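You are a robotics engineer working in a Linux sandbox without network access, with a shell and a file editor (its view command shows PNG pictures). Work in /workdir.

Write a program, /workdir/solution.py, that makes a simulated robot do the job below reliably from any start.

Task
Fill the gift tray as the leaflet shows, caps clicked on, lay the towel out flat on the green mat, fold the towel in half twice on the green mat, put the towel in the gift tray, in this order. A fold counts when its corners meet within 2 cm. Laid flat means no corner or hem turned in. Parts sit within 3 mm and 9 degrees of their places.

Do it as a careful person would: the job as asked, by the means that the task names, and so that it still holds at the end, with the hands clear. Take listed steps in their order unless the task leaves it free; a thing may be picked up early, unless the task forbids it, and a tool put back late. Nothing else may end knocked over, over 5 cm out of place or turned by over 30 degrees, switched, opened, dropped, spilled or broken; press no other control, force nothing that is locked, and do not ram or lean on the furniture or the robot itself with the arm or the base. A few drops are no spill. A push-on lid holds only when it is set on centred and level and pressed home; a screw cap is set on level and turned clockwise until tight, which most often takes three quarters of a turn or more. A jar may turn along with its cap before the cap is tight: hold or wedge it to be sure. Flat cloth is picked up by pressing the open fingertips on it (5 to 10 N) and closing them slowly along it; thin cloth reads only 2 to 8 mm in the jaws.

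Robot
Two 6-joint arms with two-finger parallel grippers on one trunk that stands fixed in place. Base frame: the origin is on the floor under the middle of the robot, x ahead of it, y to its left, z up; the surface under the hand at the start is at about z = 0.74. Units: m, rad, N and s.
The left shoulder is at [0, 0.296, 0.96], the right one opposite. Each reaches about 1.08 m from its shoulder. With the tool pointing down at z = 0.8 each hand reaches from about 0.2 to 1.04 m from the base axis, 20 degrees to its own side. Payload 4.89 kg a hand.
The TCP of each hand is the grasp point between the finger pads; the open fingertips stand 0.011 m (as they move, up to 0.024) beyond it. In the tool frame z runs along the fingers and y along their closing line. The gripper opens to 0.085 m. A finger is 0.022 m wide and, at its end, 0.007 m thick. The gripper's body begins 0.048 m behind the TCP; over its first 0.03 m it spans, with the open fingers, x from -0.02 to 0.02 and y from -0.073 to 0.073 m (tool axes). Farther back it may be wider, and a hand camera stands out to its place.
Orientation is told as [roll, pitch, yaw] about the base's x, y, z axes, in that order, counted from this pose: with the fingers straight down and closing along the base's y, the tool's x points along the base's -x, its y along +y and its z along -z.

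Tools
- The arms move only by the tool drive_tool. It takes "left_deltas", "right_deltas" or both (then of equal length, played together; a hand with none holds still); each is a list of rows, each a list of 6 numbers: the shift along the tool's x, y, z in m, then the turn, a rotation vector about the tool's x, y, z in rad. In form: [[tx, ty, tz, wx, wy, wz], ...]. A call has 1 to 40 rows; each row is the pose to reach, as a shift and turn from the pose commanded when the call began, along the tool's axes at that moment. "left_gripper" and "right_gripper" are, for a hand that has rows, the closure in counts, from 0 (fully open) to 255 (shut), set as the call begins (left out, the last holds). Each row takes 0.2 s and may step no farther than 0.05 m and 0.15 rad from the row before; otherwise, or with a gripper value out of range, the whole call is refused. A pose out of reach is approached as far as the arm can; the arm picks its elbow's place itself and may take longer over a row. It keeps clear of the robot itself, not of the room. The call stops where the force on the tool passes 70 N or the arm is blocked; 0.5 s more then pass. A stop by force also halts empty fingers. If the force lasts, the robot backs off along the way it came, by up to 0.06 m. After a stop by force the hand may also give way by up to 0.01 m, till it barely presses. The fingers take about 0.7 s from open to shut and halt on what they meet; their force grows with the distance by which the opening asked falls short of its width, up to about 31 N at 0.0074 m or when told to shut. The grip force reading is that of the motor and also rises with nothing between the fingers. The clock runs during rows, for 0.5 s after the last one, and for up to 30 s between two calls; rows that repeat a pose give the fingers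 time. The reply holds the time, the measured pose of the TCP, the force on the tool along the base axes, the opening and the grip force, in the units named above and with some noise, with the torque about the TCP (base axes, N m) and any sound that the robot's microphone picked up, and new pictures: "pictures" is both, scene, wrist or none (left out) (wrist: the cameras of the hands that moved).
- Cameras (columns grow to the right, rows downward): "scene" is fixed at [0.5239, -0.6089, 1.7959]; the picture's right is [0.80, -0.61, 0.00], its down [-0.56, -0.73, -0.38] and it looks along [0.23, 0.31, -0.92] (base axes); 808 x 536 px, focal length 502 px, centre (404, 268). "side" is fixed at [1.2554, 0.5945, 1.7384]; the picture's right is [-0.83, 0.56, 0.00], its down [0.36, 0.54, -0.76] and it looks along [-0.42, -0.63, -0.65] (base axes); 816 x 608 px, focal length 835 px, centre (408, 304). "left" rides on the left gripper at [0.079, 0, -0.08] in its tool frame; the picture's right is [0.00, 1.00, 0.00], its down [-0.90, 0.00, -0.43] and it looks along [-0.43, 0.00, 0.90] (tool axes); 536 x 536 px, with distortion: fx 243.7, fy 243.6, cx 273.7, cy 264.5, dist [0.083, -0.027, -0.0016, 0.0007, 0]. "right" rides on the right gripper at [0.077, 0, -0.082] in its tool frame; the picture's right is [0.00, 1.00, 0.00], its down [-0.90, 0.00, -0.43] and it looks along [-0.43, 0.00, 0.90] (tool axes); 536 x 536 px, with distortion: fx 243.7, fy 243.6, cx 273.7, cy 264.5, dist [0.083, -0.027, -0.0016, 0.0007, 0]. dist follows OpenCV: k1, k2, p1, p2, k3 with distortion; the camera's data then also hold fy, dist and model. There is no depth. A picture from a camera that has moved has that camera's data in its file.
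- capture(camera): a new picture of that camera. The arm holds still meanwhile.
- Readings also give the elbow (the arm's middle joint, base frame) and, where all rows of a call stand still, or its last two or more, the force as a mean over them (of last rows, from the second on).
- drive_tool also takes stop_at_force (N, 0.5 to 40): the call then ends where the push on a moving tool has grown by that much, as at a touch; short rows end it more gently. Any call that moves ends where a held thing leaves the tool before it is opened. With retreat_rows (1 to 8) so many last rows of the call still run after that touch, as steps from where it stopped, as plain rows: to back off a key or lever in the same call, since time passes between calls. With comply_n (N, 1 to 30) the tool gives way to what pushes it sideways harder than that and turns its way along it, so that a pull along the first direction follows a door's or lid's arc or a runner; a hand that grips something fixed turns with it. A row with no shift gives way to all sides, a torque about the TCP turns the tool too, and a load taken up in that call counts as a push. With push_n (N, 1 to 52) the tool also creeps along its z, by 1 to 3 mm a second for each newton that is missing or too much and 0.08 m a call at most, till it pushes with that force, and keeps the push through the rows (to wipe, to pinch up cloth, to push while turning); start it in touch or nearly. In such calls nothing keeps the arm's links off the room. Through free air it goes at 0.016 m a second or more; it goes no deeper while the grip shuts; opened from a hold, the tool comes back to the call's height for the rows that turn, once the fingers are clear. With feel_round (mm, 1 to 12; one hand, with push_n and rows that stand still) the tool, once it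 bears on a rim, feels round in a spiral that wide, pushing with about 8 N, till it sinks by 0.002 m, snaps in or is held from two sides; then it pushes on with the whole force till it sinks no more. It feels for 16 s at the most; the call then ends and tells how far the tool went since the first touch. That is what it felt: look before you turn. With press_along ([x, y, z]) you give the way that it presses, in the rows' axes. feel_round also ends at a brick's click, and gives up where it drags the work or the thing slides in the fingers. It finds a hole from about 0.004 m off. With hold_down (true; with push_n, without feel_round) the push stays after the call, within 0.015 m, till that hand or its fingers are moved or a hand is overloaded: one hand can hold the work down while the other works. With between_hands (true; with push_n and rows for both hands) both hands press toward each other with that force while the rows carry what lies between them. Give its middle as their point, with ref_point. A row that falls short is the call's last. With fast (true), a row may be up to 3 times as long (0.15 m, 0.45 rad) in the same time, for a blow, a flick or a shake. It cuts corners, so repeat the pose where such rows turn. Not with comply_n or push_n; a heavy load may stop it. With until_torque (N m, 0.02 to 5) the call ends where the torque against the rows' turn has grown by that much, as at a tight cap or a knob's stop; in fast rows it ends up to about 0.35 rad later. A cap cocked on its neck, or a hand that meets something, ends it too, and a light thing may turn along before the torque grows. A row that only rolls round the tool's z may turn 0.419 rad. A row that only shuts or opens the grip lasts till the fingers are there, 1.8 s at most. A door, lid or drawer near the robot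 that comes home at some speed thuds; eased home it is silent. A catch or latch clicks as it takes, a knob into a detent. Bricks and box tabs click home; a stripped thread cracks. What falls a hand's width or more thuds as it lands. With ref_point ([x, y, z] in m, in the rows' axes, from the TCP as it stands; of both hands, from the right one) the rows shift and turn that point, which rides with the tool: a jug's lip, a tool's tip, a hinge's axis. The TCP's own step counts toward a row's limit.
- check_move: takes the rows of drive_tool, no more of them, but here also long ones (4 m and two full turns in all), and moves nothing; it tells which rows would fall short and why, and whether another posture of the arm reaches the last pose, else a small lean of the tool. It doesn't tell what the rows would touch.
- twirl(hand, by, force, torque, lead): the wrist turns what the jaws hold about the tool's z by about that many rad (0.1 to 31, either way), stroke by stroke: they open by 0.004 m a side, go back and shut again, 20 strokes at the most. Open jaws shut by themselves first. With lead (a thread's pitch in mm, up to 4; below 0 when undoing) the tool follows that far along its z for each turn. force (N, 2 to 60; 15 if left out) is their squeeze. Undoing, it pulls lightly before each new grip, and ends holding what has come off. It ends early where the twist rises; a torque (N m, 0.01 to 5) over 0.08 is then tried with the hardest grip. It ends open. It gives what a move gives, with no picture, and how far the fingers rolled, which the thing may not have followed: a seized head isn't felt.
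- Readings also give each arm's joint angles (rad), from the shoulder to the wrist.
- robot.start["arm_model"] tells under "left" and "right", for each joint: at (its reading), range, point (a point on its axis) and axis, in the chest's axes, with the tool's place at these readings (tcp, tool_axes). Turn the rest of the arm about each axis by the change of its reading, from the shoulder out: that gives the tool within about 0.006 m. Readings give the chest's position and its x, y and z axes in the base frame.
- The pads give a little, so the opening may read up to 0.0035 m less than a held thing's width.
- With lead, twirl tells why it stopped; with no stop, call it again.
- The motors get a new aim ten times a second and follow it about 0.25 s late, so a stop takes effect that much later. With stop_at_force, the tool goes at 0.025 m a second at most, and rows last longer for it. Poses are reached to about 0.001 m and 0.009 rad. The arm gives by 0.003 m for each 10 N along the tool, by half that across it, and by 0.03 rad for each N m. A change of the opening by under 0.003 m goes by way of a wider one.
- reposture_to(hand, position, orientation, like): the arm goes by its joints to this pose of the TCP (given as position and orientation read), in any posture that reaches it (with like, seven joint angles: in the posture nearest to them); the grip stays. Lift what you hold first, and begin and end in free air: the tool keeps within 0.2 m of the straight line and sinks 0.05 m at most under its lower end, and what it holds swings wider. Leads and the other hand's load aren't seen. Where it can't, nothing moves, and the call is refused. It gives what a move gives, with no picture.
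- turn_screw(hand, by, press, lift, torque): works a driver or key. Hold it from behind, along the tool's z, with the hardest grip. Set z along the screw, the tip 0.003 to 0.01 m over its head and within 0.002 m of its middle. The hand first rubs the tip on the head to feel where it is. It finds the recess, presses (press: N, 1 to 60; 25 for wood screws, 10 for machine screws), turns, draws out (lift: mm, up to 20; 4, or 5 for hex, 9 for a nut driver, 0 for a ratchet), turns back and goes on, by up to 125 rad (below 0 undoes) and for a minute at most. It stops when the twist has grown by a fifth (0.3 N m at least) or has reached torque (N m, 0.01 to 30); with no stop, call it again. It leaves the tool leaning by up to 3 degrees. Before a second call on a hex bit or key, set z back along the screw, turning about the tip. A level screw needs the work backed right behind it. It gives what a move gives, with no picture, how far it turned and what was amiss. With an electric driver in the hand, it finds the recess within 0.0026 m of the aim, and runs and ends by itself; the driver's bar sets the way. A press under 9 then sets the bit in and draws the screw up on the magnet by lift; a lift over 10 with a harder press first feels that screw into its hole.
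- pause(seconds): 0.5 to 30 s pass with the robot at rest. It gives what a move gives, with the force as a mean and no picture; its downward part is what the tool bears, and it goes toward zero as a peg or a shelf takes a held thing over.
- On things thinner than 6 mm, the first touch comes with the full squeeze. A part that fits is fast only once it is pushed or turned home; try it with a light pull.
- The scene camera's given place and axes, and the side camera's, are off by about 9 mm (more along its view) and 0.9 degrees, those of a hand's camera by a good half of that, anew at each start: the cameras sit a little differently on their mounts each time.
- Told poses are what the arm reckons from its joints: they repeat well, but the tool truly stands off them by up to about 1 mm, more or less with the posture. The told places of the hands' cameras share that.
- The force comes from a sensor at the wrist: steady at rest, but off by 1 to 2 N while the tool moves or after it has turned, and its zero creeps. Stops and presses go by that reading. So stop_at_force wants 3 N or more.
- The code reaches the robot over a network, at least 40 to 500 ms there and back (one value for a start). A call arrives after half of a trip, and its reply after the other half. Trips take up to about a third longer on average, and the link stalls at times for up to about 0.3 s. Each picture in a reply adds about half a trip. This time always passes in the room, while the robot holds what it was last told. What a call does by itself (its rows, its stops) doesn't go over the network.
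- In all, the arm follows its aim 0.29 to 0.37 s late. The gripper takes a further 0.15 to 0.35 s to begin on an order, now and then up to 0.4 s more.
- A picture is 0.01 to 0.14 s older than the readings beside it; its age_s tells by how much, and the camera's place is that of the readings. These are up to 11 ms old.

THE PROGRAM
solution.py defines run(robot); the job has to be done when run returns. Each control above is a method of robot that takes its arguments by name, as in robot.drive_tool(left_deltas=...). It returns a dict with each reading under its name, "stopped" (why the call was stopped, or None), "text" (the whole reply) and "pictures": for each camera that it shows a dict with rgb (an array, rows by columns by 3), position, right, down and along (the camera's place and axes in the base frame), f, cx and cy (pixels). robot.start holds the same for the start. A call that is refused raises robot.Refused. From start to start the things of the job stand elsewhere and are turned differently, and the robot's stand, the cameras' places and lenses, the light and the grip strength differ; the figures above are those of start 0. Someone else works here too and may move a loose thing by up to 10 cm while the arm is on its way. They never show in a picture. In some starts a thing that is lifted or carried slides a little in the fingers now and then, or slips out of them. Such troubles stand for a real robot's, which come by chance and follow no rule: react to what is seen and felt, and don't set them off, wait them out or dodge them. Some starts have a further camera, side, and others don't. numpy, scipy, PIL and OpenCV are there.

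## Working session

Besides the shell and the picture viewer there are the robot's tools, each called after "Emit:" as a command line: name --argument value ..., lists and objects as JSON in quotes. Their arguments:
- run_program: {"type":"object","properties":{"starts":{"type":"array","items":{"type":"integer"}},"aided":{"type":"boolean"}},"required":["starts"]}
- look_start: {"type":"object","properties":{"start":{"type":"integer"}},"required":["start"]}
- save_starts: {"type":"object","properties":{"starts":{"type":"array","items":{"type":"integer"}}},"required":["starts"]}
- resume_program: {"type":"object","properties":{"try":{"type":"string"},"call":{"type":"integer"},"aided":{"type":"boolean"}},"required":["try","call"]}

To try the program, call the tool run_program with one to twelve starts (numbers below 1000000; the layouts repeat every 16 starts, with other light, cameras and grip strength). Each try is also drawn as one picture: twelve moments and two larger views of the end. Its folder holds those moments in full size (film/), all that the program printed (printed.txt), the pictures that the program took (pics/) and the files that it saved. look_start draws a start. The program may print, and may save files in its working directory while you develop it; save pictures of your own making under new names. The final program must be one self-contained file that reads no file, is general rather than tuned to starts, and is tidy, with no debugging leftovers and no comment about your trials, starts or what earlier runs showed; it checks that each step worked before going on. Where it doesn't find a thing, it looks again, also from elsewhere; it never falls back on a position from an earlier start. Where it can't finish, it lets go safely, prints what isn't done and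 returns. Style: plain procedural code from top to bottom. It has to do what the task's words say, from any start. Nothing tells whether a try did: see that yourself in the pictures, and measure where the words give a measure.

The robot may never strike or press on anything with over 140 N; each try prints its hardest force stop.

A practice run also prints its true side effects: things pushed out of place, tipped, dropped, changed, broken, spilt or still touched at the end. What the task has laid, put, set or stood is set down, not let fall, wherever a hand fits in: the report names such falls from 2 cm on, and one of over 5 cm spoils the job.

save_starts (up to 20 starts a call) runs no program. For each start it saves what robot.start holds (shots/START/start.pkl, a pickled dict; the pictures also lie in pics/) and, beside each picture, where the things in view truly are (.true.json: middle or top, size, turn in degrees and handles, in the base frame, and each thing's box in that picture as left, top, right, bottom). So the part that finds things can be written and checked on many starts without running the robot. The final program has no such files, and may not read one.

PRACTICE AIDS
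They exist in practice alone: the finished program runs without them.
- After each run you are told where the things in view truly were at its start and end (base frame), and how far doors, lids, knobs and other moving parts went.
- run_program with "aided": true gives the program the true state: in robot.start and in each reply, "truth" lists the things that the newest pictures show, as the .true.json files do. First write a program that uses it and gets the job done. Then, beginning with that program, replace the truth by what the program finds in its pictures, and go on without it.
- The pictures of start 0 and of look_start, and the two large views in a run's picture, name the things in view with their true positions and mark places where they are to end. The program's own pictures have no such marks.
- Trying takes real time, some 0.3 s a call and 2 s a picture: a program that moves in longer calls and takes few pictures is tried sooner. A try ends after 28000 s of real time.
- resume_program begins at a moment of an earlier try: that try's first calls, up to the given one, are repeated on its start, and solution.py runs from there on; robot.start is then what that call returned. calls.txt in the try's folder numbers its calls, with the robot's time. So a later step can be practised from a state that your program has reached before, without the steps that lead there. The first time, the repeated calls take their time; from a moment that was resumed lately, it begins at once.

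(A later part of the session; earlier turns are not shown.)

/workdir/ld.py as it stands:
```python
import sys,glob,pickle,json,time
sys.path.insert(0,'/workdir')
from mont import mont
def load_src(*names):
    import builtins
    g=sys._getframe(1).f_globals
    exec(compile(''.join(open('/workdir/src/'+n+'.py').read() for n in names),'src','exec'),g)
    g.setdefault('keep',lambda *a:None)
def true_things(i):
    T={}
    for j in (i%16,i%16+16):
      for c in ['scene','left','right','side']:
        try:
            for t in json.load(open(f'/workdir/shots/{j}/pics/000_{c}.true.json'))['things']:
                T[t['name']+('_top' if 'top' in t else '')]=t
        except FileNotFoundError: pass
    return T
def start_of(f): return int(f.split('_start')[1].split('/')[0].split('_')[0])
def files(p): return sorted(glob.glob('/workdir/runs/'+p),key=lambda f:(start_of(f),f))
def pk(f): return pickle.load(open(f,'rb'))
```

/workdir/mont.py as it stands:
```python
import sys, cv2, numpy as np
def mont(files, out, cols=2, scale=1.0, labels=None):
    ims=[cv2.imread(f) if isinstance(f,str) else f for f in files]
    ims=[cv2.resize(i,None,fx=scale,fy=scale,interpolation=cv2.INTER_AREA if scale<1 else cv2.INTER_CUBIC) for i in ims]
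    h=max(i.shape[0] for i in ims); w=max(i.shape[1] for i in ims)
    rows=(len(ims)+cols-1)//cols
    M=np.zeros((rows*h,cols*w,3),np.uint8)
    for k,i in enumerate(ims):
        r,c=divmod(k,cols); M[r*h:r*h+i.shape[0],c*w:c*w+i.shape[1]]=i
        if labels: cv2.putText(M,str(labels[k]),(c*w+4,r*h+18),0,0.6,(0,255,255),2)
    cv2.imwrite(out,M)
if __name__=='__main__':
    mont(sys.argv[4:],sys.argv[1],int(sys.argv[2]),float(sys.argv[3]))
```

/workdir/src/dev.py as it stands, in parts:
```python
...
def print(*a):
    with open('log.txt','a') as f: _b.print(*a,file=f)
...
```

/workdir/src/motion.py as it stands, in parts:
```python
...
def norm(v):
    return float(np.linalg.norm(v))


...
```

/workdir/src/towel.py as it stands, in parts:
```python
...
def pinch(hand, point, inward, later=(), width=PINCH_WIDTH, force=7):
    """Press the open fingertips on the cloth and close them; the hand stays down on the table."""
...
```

View /workdir/v/a.png

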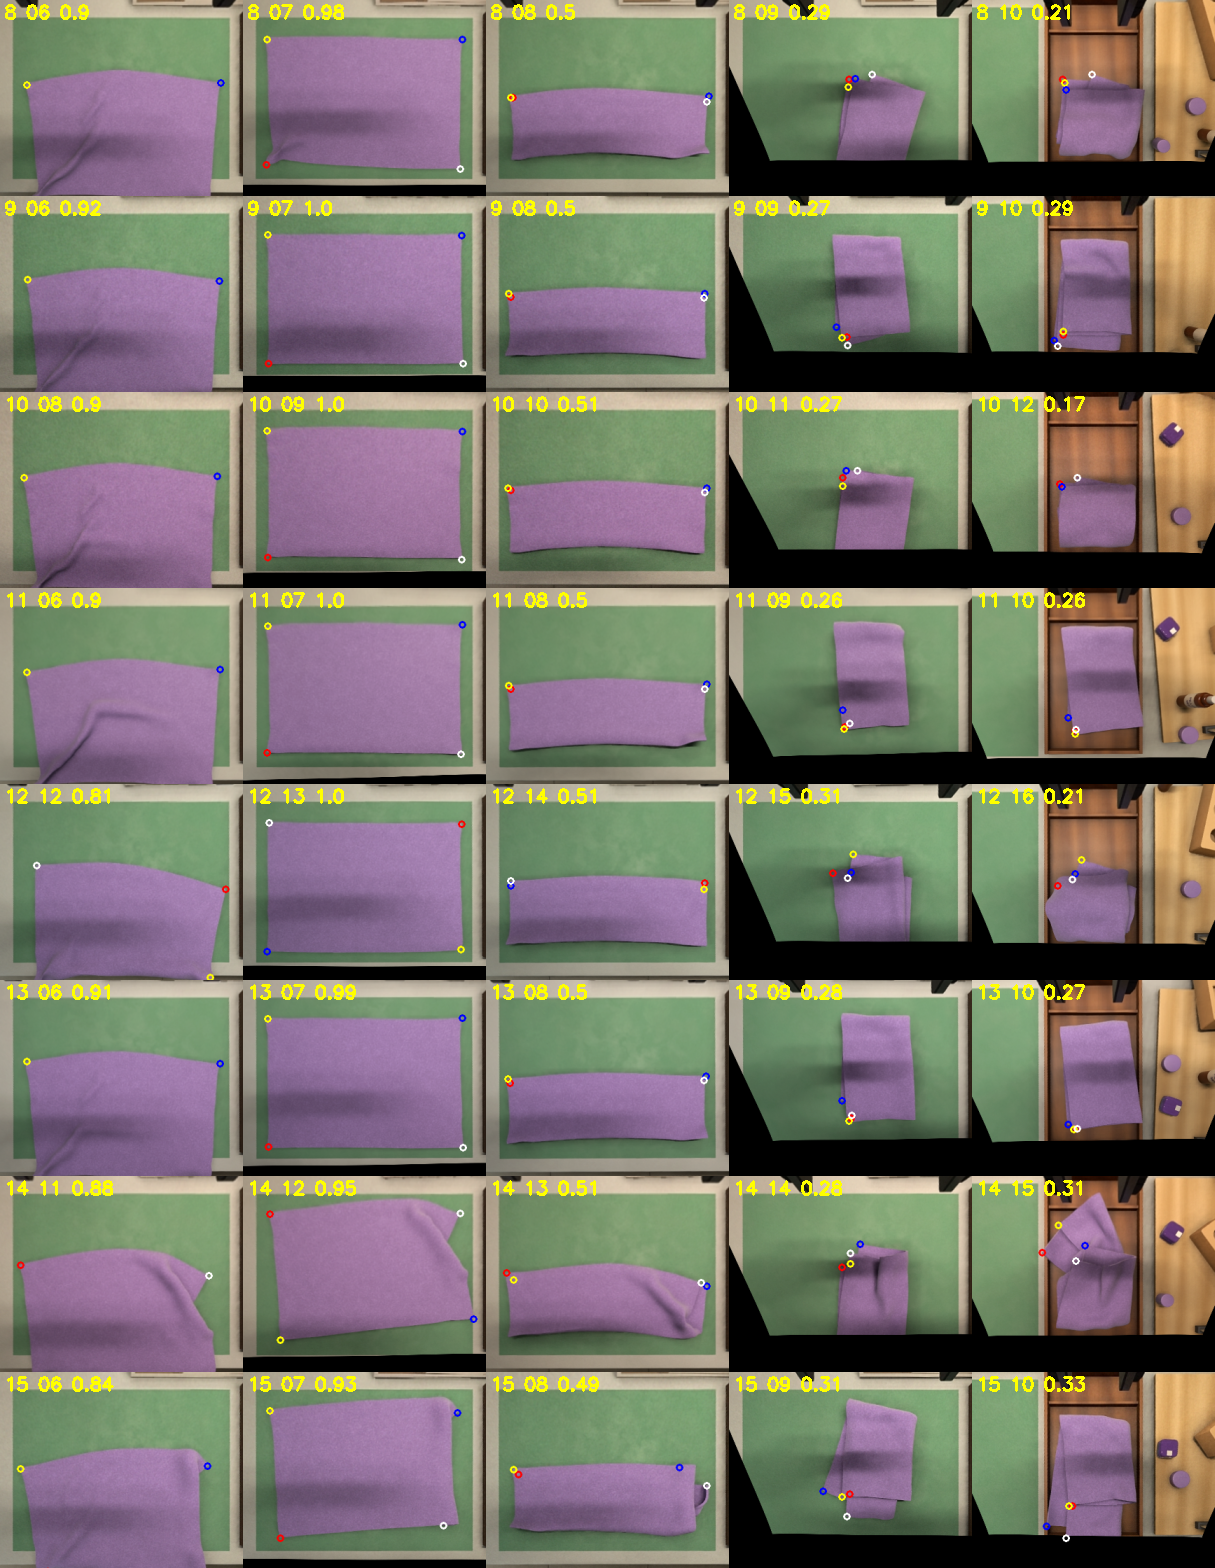

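```bash
cd /workdir
cat > spread.py <<'E'
from ld import *
import numpy as np
run=sys.argv[1]; n=int(sys.argv[2])
import collections
G=collections.defaultdict(list)
for f in files(run+'_*/k*towel.pkl'): G[f.split('/')[-2]].append(f)
for d,fs in G.items():
    for f in fs[-n:]:
        t=pk(f)[1]; c=np.array(t['own_corners']); m=c.mean(0)
        sp=max(np.linalg.norm((a-b)[:2]) for a in c for b in c)
        print(d[4:],f[-13:-10],'spread %.0f'%(sp*1000),' '.join('(%.0f %.0f %.0f)'%((q[0]-m[0])*1e3,(q[1]-m[1])*1e3,(q[2]-.74)*1e3) for q in c[np.argsort(-c[:,2])]))
E
python3 spread.py 013 2 | head -12; for s in 8 9 11 13; do grep "pinched" runs/013_start$s/log.txt | tail -4 | sed -E 's/real=[0-9]+ //'; done
```

```text
start8 009 spread 56 (1 1 18) (11 -33 9) (2 16 8) (-14 17 4)
start8 010 spread 61 (14 -42 26) (-17 9 25) (5 18 20) (-1 15 13)
start9 009 spread 46 (0 0 20) (1 -9 14) (19 16 5) (-20 -8 3)
start9 010 spread 38 (16 -10 29) (8 -9 22) (-6 13 11) (-18 6 11)
start10 011 spread 45 (9 -0 20) (12 -21 12) (-3 10 10) (-18 12 3)
start10 012 spread 38 (-7 5 29) (12 -24 20) (-1 12 16) (-4 9 10)
start11 009 spread 39 (-13 1 16) (-10 1 6) (26 7 3) (-3 -9 3)
start11 010 spread 35 (-10 -4 24) (-5 -3 15) (21 12 9) (-4 -4 9)
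start12 015 spread 60 (32 -16 11) (-7 -10 7) (-7 29 3) (-18 -2 3)
start12 016 spread 74 (30 -21 16) (1 -8 11) (-23 30 9) (-10 -1 9)
start13 009 spread 44 (-14 -2 14) (-10 -5 6) (27 15 3) (-4 -7 3)
start13 010 spread 22 (0 -2 27) (-2 -5 18) (-3 -6 12) (5 14 9)
[pinched] t=191.0 stop= | l [0.7694, 0.1007, 0.7679] o=0.0044 F=[1.4, -0.5, 5.4] 
[pinched] t=200.8 stop= | r [0.7642, -0.2778, 0.7676] o=0.0044 F=[0.6, 1.2, 6.7] 
[pinched] t=229.9 stop= | r [0.7144, -0.0946, 0.7713] o=0.0087 F=[0.7, 0.7, 6.1] 
[pinched] t=258.9 stop= | r [0.6776, -0.1363, 0.778] o=0.016 F=[0.2, 0.7, 9.0] 
[pinched] t=225.4 stop= | l [0.763, 0.1494, 0.7673] o=0.0045 F=[0.1, -0.5, 7.1] 
[pinched] t=236.6 stop= | r [0.7634, -0.2298, 0.7673] o=0.0045 F=[0.6, 0.0, 8.0] 
[pinched] t=268.8 stop= | r [0.706, -0.0368, 0.7709] o=0.0131 F=[0.8, -0.7, 7.0] 
[pinched] t=301.1 stop= | r [0.8657, -0.0737, 0.7756] o=0.0109 F=[-1.1, -0.3, 7.6] 
[pinched] t=202.7 stop= | l [0.8176, 0.1499, 0.7674] o=0.006 F=[1.2, 0.7, 7.3] 
[pinched] t=215.2 stop= | r [0.8154, -0.2314, 0.7681] o=0.0064 F=[1.3, 0.1, 6.3] 
[pinched] t=244.6 stop= | r [0.7613, -0.0402, 0.771] o=0.0096 F=[0.5, -0.9, 7.2] 
[pinched] t=273.4 stop= | r [0.9204, -0.0782, 0.7763] o=0.0124 F=[-0.6, 0.4, 7.6] 
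[pinched] t=205.2 stop= | l [0.7626, 0.0997, 0.7672] o=0.004 F=[0.3, 0.2, 7.3] 
[pinched] t=218.9 stop= | r [0.7624, -0.2802, 0.7679] o=0.0076 F=[0.7, -0.1, 7.4] 
[pinched] t=251.9 stop= | r [0.7215, -0.0878, 0.7708] o=0.0092 F=[1.3, -0.5, 7.4] 
[pinched] t=283.1 stop= | r [0.8756, -0.1428, 0.7759] o=0.0124 F=[-0.1, -0.6, 7.6] 
```

```bash
cd /workdir && ls && cat src/motion.py
```

```text
__pycache__
build.sh
ld.py
lg.sh
mont.py
pics
runs
shots
solution.py
spread.py
src
start0
t1.py
tops.py
v
import math

import cv2
import numpy as np
from scipy import ndimage, optimize, spatial
from scipy.spatial.transform import Rotation

# ---------------------------------------------------------------- geometry

TABLE = 0.74
UP = np.array([0.0, 0.0, 1.0])
TOOL_DOWN = np.diag([-1.0, 1.0, -1.0])
HANDS = ("left", "right")
CAMERA_PLACE = np.array([0.078, 0.0, -0.081])
MAT_SIZE = np.array([0.35, 0.47])

state = {}


class GiveUp(Exception):
    """A step could not be finished."""


def vec(*values):
    return np.array(values, float)


def unit(v):
    return np.asarray(v, float) / (np.linalg.norm(v) + 1e-12)


def norm(v):
    return float(np.linalg.norm(v))


def wrap(angle, period=2 * math.pi):
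    return (angle + period / 2) % period - period / 2


def heading(angle):
    return vec(math.cos(angle), math.sin(angle), 0.0)


def bearing(v):
    return math.atan2(v[1], v[0])


def at_height(point, z):
    return vec(point[0], point[1], z)


def turn(rotation_vector):
    return Rotation.from_rotvec(rotation_vector).as_matrix()


def turn_between(a, b):
    """Rotation vector, in base axes, that takes the axes a to the axes b."""
    return Rotation.from_matrix(b @ a.T).as_rotvec()


def hand_axes(yaw=0.0, lean=0.0):
    """Tool axes with a level closing line; a positive lean points the fingers away from the camera's side."""
    return turn(UP * yaw) @ turn([0.0, -lean, 0.0]) @ TOOL_DOWN


def tip_length(opening):
    """How far the fingertips stand beyond the TCP; they swing on an arc as they close."""
    return float(np.interp(opening, [0.0, 0.009, 0.025, 0.045, 0.065, 0.085],
                           [0.0238, 0.0241, 0.0236, 0.0214, 0.0175, 0.0108]))


def counts(opening):
    return int(np.clip(round(255 * (1 - opening / 0.085)), 0, 255))


# ---------------------------------------------------------------- what the arms can reach

def arm_posture(hand, point, axes):
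    """Heading of the arm, spare length of the arm, angle of the last joint and place of the first wrist joint."""
    side = 1.0 if hand == "left" else -1.0
    shoulder = vec(0.06, 0.42 * side, 0.96)
    wrist = point - 0.242 * axes[:, 2] - shoulder
    direction = bearing(wrist) + side * math.asin(min(1.0, 0.134 / norm(wrist[:2])))
    across = heading(direction + math.pi / 2)
    link = unit(np.cross(axes[:, 2], across))
    first_wrist = wrist - 0.1 * link
    first_wrist -= across * (first_wrist @ across)
    roll = math.atan2(link @ axes[:, 1], -link @ axes[:, 0])
    return direction, 0.817 - norm(first_wrist), roll, first_wrist + shoulder


def in_reach(hand, point, axes, spare=0.008):
    _, length, roll, first_wrist = arm_posture(hand, point, axes)
    return length > spare and abs(roll) < 2.98 and first_wrist[2] > TABLE + 0.11


def tilt_and_yaw(hand, point, axes):
    """Split tool axes into a tilt off the plumb line and a yaw that the last joint can take."""
    swing = np.cross(-UP, axes[:, 2])
    tilt = unit(swing) * math.atan2(norm(swing), -axes[2, 2])
    direction = arm_posture(hand, point, axes)[0]
    return tilt, direction + wrap(bearing(-(turn(-tilt) @ axes)[:, 0]) - direction)


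# ---------------------------------------------------------------- moving the arms

def note(reply):
    state["reply"] = reply
    return reply


def reading(hand, name):
    return np.array(state["reply"][hand + "_" + name], float)


def measured(hand):
    return reading(hand, "position"), Rotation.from_euler("xyz", reading(hand, "orientation")).as_matrix() @ TOOL_DOWN


def opening(hand):
    return float(reading(hand, "opening"))


def aim(hand):
    """The pose that the hand was last told to take."""
    return state["aim"][hand]


def drive(poses, grips=None, **options):
    """Play absolute poses, one per row, as calls of drive_tool; ends early when a call is stopped."""
    length = len(next(iter(poses.values())))
    for first in range(0, length, 40):
        arguments = dict(options)
        for hand, rows in poses.items():
            p0, r0 = aim(hand)
            arguments[hand + "_deltas"] = [
                [float(x) for x in np.r_[r0.T @ (p - p0), r0.T @ turn_between(r0, r)]] for p, r in rows[first:first + 40]]
            if grips and hand in grips:
                arguments[hand + "_gripper"] = grips[hand]
        reply = note(state["robot"].drive_tool(**arguments))
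        for hand, rows in poses.items():
            p, r = rows[first:first + 40][-1]
            seen_p, seen_r = measured(hand)
            yielded = reply["stopped"] or "push_n" in options or "comply_n" in options
            lost = norm(seen_p - p) > 0.006 or norm(turn_between(seen_r, r)) > 0.04
            state["aim"][hand] = (seen_p, seen_r) if yielded or lost else (p, r)
        if reply["stopped"]:
            break
    return reply


def travel(paths, step=0.045, turn_step=0.13, rest=0, grips=None, **options):
    """Go in straight lines through the waypoints of each hand, all hands in step."""
    def coordinates(hand, point, axes):
        point = np.asarray(point, float)
        tilt, yaw = tilt_and_yaw(hand, point, axes)
        return np.r_[point, tilt, yaw]

    def pose(c):
        return c[:3], turn(c[3:6]) @ hand_axes(c[6])

    rows = {hand: [] for hand in paths}
    here = {hand: coordinates(hand, *aim(hand)) for hand in paths}
    for goals in zip(*paths.values()):
        legs = {hand: coordinates(hand, *goal) - here[hand] for hand, goal in zip(paths, goals)}
        count = int(max(max(norm(leg[:3]) / step, norm(leg[3:]) / turn_step) for leg in legs.values())) + 1
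        for hand, leg in legs.items():
            rows[hand] += [pose(here[hand] + leg * k / count) for k in range(1, count + 1)]
            here[hand] = here[hand] + leg
    return drive({hand: rows[hand] + rows[hand][-1:] * rest for hand in paths}, grips, **options)


def move(hand, point, axes=None, grip=None, **options):
    axes = aim(hand)[1] if axes is None else axes
    return travel({hand: [(point, axes)]}, grips=None if grip is None else {hand: grip}, **options)


def shift(hand, offset, **options):
    return move(hand, aim(hand)[0] + offset, **options)


def set_grip(hand, grip, rows=5, **options):
    return drive({hand: [aim(hand)] * rows}, {hand: grip}, **options)


def begin(robot):
    state.clear()
    state.update(robot=robot, reply=robot.start, mount={}, flip={})
    state["aim"] = {hand: measured(hand) for hand in HANDS}


def stretched_to(hand, point, axes, spare=0.025):
    """These axes, tilted away from the shoulder just as far as the arm needs to get to the point."""
    across = heading(arm_posture(hand, point, axes)[0] + math.pi / 2)
    for tilt in np.arange(0.0, 1.2, 0.04):
        tilted = turn(-across * tilt) @ axes
        if arm_posture(hand, point, tilted)[1] > spare:
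            break
    return tilted
```

```bash
cd /workdir && cat src/camera.py && cat src/dev.py && cat src/e3.py
```

```text
# ---------------------------------------------------------------- cameras

def make_view(picture, hand=None):
    """A picture with its camera; a hand camera is corrected by the measured error of its mount."""
    axes = np.column_stack([picture["right"], picture["down"], picture["along"]]).astype(float)
    u, _, vt = np.linalg.svd(axes)
    view = {"rgb": np.asarray(picture["rgb"]), "hand": hand,
            "told": (np.array(picture["position"], float), u @ vt),
            "focal": vec(picture["f"], picture.get("fy", picture["f"])), "centre": vec(picture["cx"], picture["cy"]),
            "dist": np.array(picture.get("dist", np.zeros(5)), float)}
    if hand:
        view["tool"], view["opening"] = measured(hand), opening(hand)
    return mounted(view, state.get("mount", {}).get(hand, np.zeros(6)))


def mounted(view, error):
    place, axes = view["told"]
    return dict(view, place=place + axes @ error[:3], axes=axes @ turn(error[3:6]))


def project(view, points):
    local = (np.asarray(points, float) - view["place"]) @ view["axes"]
    depth = np.maximum(local[..., 2], 1e-3)
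    x, y = np.clip(local[..., 0] / depth, -1.6, 1.6), np.clip(local[..., 1] / depth, -1.6, 1.6)
    k1, k2, p1, p2, k3 = view["dist"]
    r2 = x * x + y * y
    capped = np.minimum(r2, 2.6)
    radial = 1 + capped * (k1 + capped * (k2 + capped * k3))
    bent = np.stack([x * radial + 2 * p1 * x * y + p2 * (r2 + 2 * x * x),
                     y * radial + p1 * (r2 + 2 * y * y) + 2 * p2 * x * y], axis=-1)
    return bent * view["focal"] + view["centre"]


def rays(view, pixels):
    matrix = np.array([[view["focal"][0], 0, view["centre"][0]], [0, view["focal"][1], view["centre"][1]], [0, 0, 1]])
    flat = cv2.undistortPointsIter(np.asarray(pixels, float).reshape(-1, 1, 2), matrix, view["dist"], None, None,
                                   (cv2.TERM_CRITERIA_COUNT, 20, 0)).reshape(-1, 2)
    directions = np.column_stack([flat, np.ones(len(flat))]) @ view["axes"].T
    return directions / np.linalg.norm(directions, axis=1, keepdims=True)


def on_plane(view, pixels, z):
    directions = rays(view, pixels)
    return view["place"] + directions * ((z - view["place"][2]) / directions[:, 2])[:, None]


def sample(image, pixels):
    """Bilinear lookup of a two-dimensional array of pixel places."""
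    pixels = pixels.astype(np.float32)
    return cv2.remap(image, pixels[..., 0], pixels[..., 1], cv2.INTER_LINEAR, borderMode=cv2.BORDER_CONSTANT)


def plan_grid(middle, half_x, half_y, z, cell):
    """Points of a level grid; rows run along x and columns along y."""
    x, y = np.meshgrid(np.arange(-half_x, half_x, cell), np.arange(-half_y, half_y, cell), indexing="ij")
    return np.stack([x + middle[0], y + middle[1], np.full_like(x, z)], axis=-1)


def look(camera):
    reply = state["robot"].capture(camera=camera)
    return make_view(reply["pictures"][camera], camera if camera in HANDS else None)


def look_from(hand, point, axes, **options):
    reply = move(hand, point, axes, rest=2, pictures="wrist", **options)
    return make_view(reply["pictures"][hand], hand)


def viewpoint(hand, target, distance, yaw, lean=0.0):
    """A tool pose whose camera has the target in the part of its picture that the fingers leave free."""
    axes = hand_axes(yaw, lean)
    for _ in range(3):
        sight = axes @ unit([-0.1, 0.0, 1.0])
        point = target - sight * distance - axes @ CAMERA_PLACE
        axes = stretched_to(hand, point, axes)
    return point, axes


def gripper_boxes(width):
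    """The gripper as boxes (lowest corner, highest corner) in tool axes, for a given opening."""
    inner, tip = width / 2, tip_length(width)
    knuckle = 0.06 + 0.013 * width / 0.085
    boxes = [((-0.02, -0.04, -0.08), (0.02, 0.04, -0.048)), ((-0.04, -0.04, -0.15), (0.04, 0.04, -0.072))]
    finger = [((-0.011, inner, tip - 0.038), (0.011, inner + 0.0075, tip)),
              ((-0.008, inner, tip - 0.038), (0.008, inner + 0.014, tip - 0.02)),
              ((-0.014, inner, tip - 0.054), (0.014, inner + 0.031, tip - 0.038)),
              ((-0.02, min(inner, 0.02), -0.08), (0.02, (inner + 0.031 + knuckle) / 2, tip - 0.05)),
              ((-0.014, 0.02, -0.1), (0.014, knuckle, -0.048))]
    for low, high in finger:
        boxes += [(low, high), ((low[0], -high[1], low[2]), (high[0], -low[1], high[2]))]
    return [(np.array(low), np.array(high)) for low, high in boxes]


def box_points(low, high, spacing):
    grids = [np.linspace(a, b, int((b - a) / spacing) + 2) for a, b in zip(low, high)]
    points = np.stack(np.meshgrid(*grids, indexing="ij"), axis=-1).reshape(-1, 3)
    return points[((points == low) | (points == high)).any(axis=1)]


def free_pixels(view, margin=5):
    """Where the picture shows the room and not the camera's own gripper."""
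    free = np.ones(view["rgb"].shape[:2], np.uint8)
    if view["hand"]:
        point, axes = view["tool"]
        for low, high in gripper_boxes(view["opening"]):
            points = box_points(low, high, 0.01) @ axes.T + point
            points = points[(points - view["place"]) @ view["axes"][:, 2] > 0.01]
            cv2.fillConvexPoly(free, cv2.convexHull(project(view, points).round().astype(np.int32)), 0)
    free[:2], free[-2:], free[:, :2], free[:, -2:] = 0, 0, 0, 0
    return cv2.erode(free, cv2.getStructuringElement(cv2.MORPH_ELLIPSE, (2 * margin + 1, 2 * margin + 1)))


def colour_ratios(rgb, blur=1.0):
    """Logarithms of red over green and of blue over green, which shade leaves as they are."""
    logs = np.log(cv2.GaussianBlur(rgb.astype(np.float32), (0, 0), blur) + 6)
    return logs[..., 0] - logs[..., 1], logs[..., 2] - logs[..., 1]


def largest_patch(mask):
    count, labels, stats, _ = cv2.connectedComponentsWithStats(mask.astype(np.uint8), connectivity=4)
    return labels == 1 + np.argmax(stats[1:, cv2.CC_STAT_AREA]) if count > 1 else np.zeros(mask.shape, bool)


def find_edges(view, image, free, points, tangents, reach, signed=False):
    """Seek the clearest step in the image across each piece of a model edge.

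    Returns the pixels found, the normals that were searched along and the strength of each step.
    With signed, only steps down toward the right of the tangent, as seen from above, count.
    """
    pixels = project(view, points)
    along = project(view, points + tangents * 0.001) - pixels
    along /= np.linalg.norm(along, axis=1, keepdims=True) + 1e-9
    normals = np.column_stack([-along[:, 1], along[:, 0]])
    offsets = np.arange(-reach - 1, reach + 1.01, 0.5)
    line = pixels[:, None] + normals[:, None] * offsets[None, :, None]
    profile = sum(sample(image, line + along[:, None] * side) for side in (-1.5, 0.0, 1.5)) / 3
    profile = profile.reshape(len(points), len(offsets), -1)
    step = profile[:, :-4] - profile[:, 4:]
    step = step[..., 0] if signed else np.linalg.norm(step, axis=2)
    offsets = offsets[2:-2]
    best = np.argmax(step * (1 - 0.3 * (offsets / reach) ** 2), axis=1)
    inner = np.clip(best, 1, len(offsets) - 2)
    before, peak, after = (step[np.arange(len(points)), inner + k] for k in (-1, 0, 1))
    fine = 0.25 * (after - before) / np.maximum(2 * peak - before - after, 1e-6)
    usable = (best == inner) & (np.abs(fine) < 0.75) & sample(free, line).all(axis=1)
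    found = pixels + normals * (offsets[inner] + np.clip(fine, -0.75, 0.75))[:, None]
    return found, normals, np.where(usable, peak, 0.0)


def outline(corners, spacing, trim=0.0):
    """Points and tangents along a closed polygon, leaving out a stretch at each corner."""
    points, tangents = [], []
    for a, b in zip(corners, np.roll(corners, -1, axis=0)):
        steps = np.linspace(trim, norm(b - a) - trim, max(2, int(norm(b - a) / spacing)))
        points += [a + unit(b - a) * s for s in steps]
        tangents += [unit(b - a)] * len(steps)
    return np.array(points), np.array(tangents)


def rectangle(middle, half_x, half_y, yaw=0.0):
    """Corners, counter-clockwise from above."""
    return np.array([middle + heading(yaw) * half_x * i + heading(yaw + math.pi / 2) * half_y * j
                     for i, j in ((1, 1), (-1, 1), (-1, -1), (1, -1))])


# ---------------------------------------------------------------- the mat, and the cameras' mounts measured on it

def park(hand):
    return move(hand, vec(0.42, 0.42 if hand == "left" else -0.6, 1.06), hand_axes())


def rough_mat(view):
    """Middle and yaw of the green mat in one picture, or None."""
    grid = plan_grid((0.8, 0.0), 0.45, 0.7, TABLE, 0.004)
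    red, blue = colour_ratios(view["rgb"])
    green = ((red < -0.17) & (blue < -0.15)).astype(np.uint8) * free_pixels(view)
    patch = largest_patch(cv2.morphologyEx(sample(green, project(view, grid)), cv2.MORPH_OPEN, np.ones((3, 3))))
    if patch.sum() < 2000:
        return None
    middle, sides, angle = cv2.minAreaRect(grid[patch][:, :2].astype(np.float32))
    if np.abs(np.sort(sides) - MAT_SIZE).max() > 0.05:
        return None
    return vec(*middle, TABLE), wrap(math.radians(angle), math.pi / 2)


def fit_mount(views, middle, yaw):
    """Fit the error of a camera's mount, and the mat, to the mat's edges in that camera's pictures."""
    images = [cv2.GaussianBlur(v["rgb"].astype(np.float32), (0, 0), 0.8) @ np.float32([-0.5, 1, -0.5]) for v in views]
    frees = [free_pixels(v, 22) for v in views]
    square, sides = outline(rectangle(np.zeros(3), 1.0, 1.0), 0.025, 0.03)

    def border(x):
        axes = turn(UP * x[9])
        return (square * vec(x[10], x[11], 0) / 2) @ axes.T + x[6:9], sides @ axes.T

    def errors(x):
        points = border(x)[0]
        misses = [np.sum((project(mounted(v, x), points[good]) - found) * normals, axis=1)
                  for v, (good, found, normals) in zip(views, edges)]
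        return np.concatenate(misses + [(x - guess) / spread])

    guess = np.r_[np.zeros(6), middle, yaw, MAT_SIZE]
    spread = np.r_[[0.01] * 3, [0.02] * 3, 0.05, 0.05, 0.0005, 0.1, 0.002, 0.002]
    x = guess
    for reach in (36, 16, 7, 3, 3):
        edges = []
        for view, image, free in zip(views, images, frees):
            found, normals, strength = find_edges(mounted(view, x), image, free, *border(x), reach, signed=True)
            good = strength > 5
            edges.append((good, found[good], normals[good]))
        fit = optimize.least_squares(errors, x, x_scale=spread, loss="soft_l1", f_scale=reach / 10)
        x = fit.x
    return x, float(np.median(np.abs(fit.fun))), len(fit.fun)


def calibrate(hand):
    """Measure how the hand's camera sits on its mount, by looking at the mat from several sides."""
    middle, yaw = state["mat"]
    side = 1.0 if hand == "left" else -1.0
    corner = middle + turn(UP * yaw) @ (vec(-MAT_SIZE[0], side * MAT_SIZE[1], 0) / 2)
    between = (middle + corner) / 2
    plan = [(between, 0.42, 0.0, 0.0), (between, 0.36, 1.3, -0.25), (corner, 0.2, 2.2, 0.0), (corner, 0.22, 0.9, 0.4),
            (corner, 0.2, 0.0, -0.35), (corner, 0.22, -0.9, 0.4), (corner, 0.2, -2.2, 0.0), (between, 0.36, -1.3, -0.25)]
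    views = [look_from(hand, *viewpoint(hand, target, distance, angle - 0.3 * side, lean), grip=0)
             for target, distance, angle, lean in plan]
    keep("calib_" + hand, (views, middle, yaw))
    x, miss, count = fit_mount(views, middle, yaw)
    print("calib", hand, x.round(4), miss, count)
    if miss > 0.8 or count < 200:
        return False
    state["mount"][hand] = x[:6]
    state["mat"] = at_height(x[6:9], TABLE), x[9]
    return True

import time as _time, pickle as _pickle, builtins as _b
def print(*a):
    with open('log.txt','a') as f: _b.print(*a,file=f)
_N=[0]
def keep(tag,obj):
    _N[0]+=1
    with open(f'k{_N[0]:03d}_{tag}.pkl','wb') as f: _pickle.dump(obj,f)
_T0=_time.time()
def truth(name, key='centre'):
    for t in state['reply'].get('truth') or []:
        if t['name']==name and key in t: state.setdefault('truth',{})[name,key]=t
    return state['truth'][name,key]
def show(tag,hand=None):
    r=state['reply']
    s=f"[{tag}] t={r['time']} real={_time.time()-_T0:.0f} stop={(r['stopped'] or '')[11:62]}"
    for h in ([hand] if hand else HANDS):
        s+=f" | {h[0]} {r[h+'_position']} o={r[h+'_opening']} F={r[h+'_wrist_force']}"
    ex={k:v for k,v in r.items() if not any(k.startswith(a) for a in ('left','right','chest','truth','text','pictures','time','stopped','arm_model'))}
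    print(s,ex or '')
def snap(cam):
    r=state['robot'].capture(camera=cam)
    if 'truth' in r:
        state['reply']=dict(state['reply'],truth=r['truth'])
    return r['pictures'][cam]
def towel_truth():
    t=truth('towel'); print('   towel',t['own_corners'],t['lies_open'],t['top_z']); return np.array(t['own_corners'])

_TINS={0:(0.651,-0.702),1:(0.899,-0.581),2:(0.79,-0.623),3:(0.794,-0.605),4:(1.025,-0.635),5:(0.855,-0.754),6:(0.895,-0.754),7:(0.59,-0.694),8:(0.75,-0.76),9:(0.617,-0.568),10:(0.875,-0.735),11:(0.812,-0.735),12:(0.841,-0.773),13:(0.804,-0.752),14:(1.003,-0.718),15:(0.594,-0.75)}
def layout():
    if 'layout' not in state: state['layout']=_layout()
    return state['layout']
def _layout():
    c=truth('balm tin')['centre']
    return min(_TINS,key=lambda k:norm(np.array(_TINS[k])-c[:2]))
def dev_towel():
    try:
        t=truth('towel'); print('   towel',t['own_corners'],t['lies_open']); return t
    except KeyError: return None

def run(robot):
    begin(robot)
    park('left'); park('right')
    state['mat']=rough_mat(look('scene'))
    snap('scene'); layout()
    calibrate('left'); park('left')
    calibrate('right')
    try:
        points,tips=lay_flat()
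        print('FLAT')
        points,tips=fold_twice(tips)
        put_in_tray(tips,on_mat(0.01-0.032,-0.355,0.746))
    except (GiveUp,Slipped) as e:
        print('GIVEUP',e)
```

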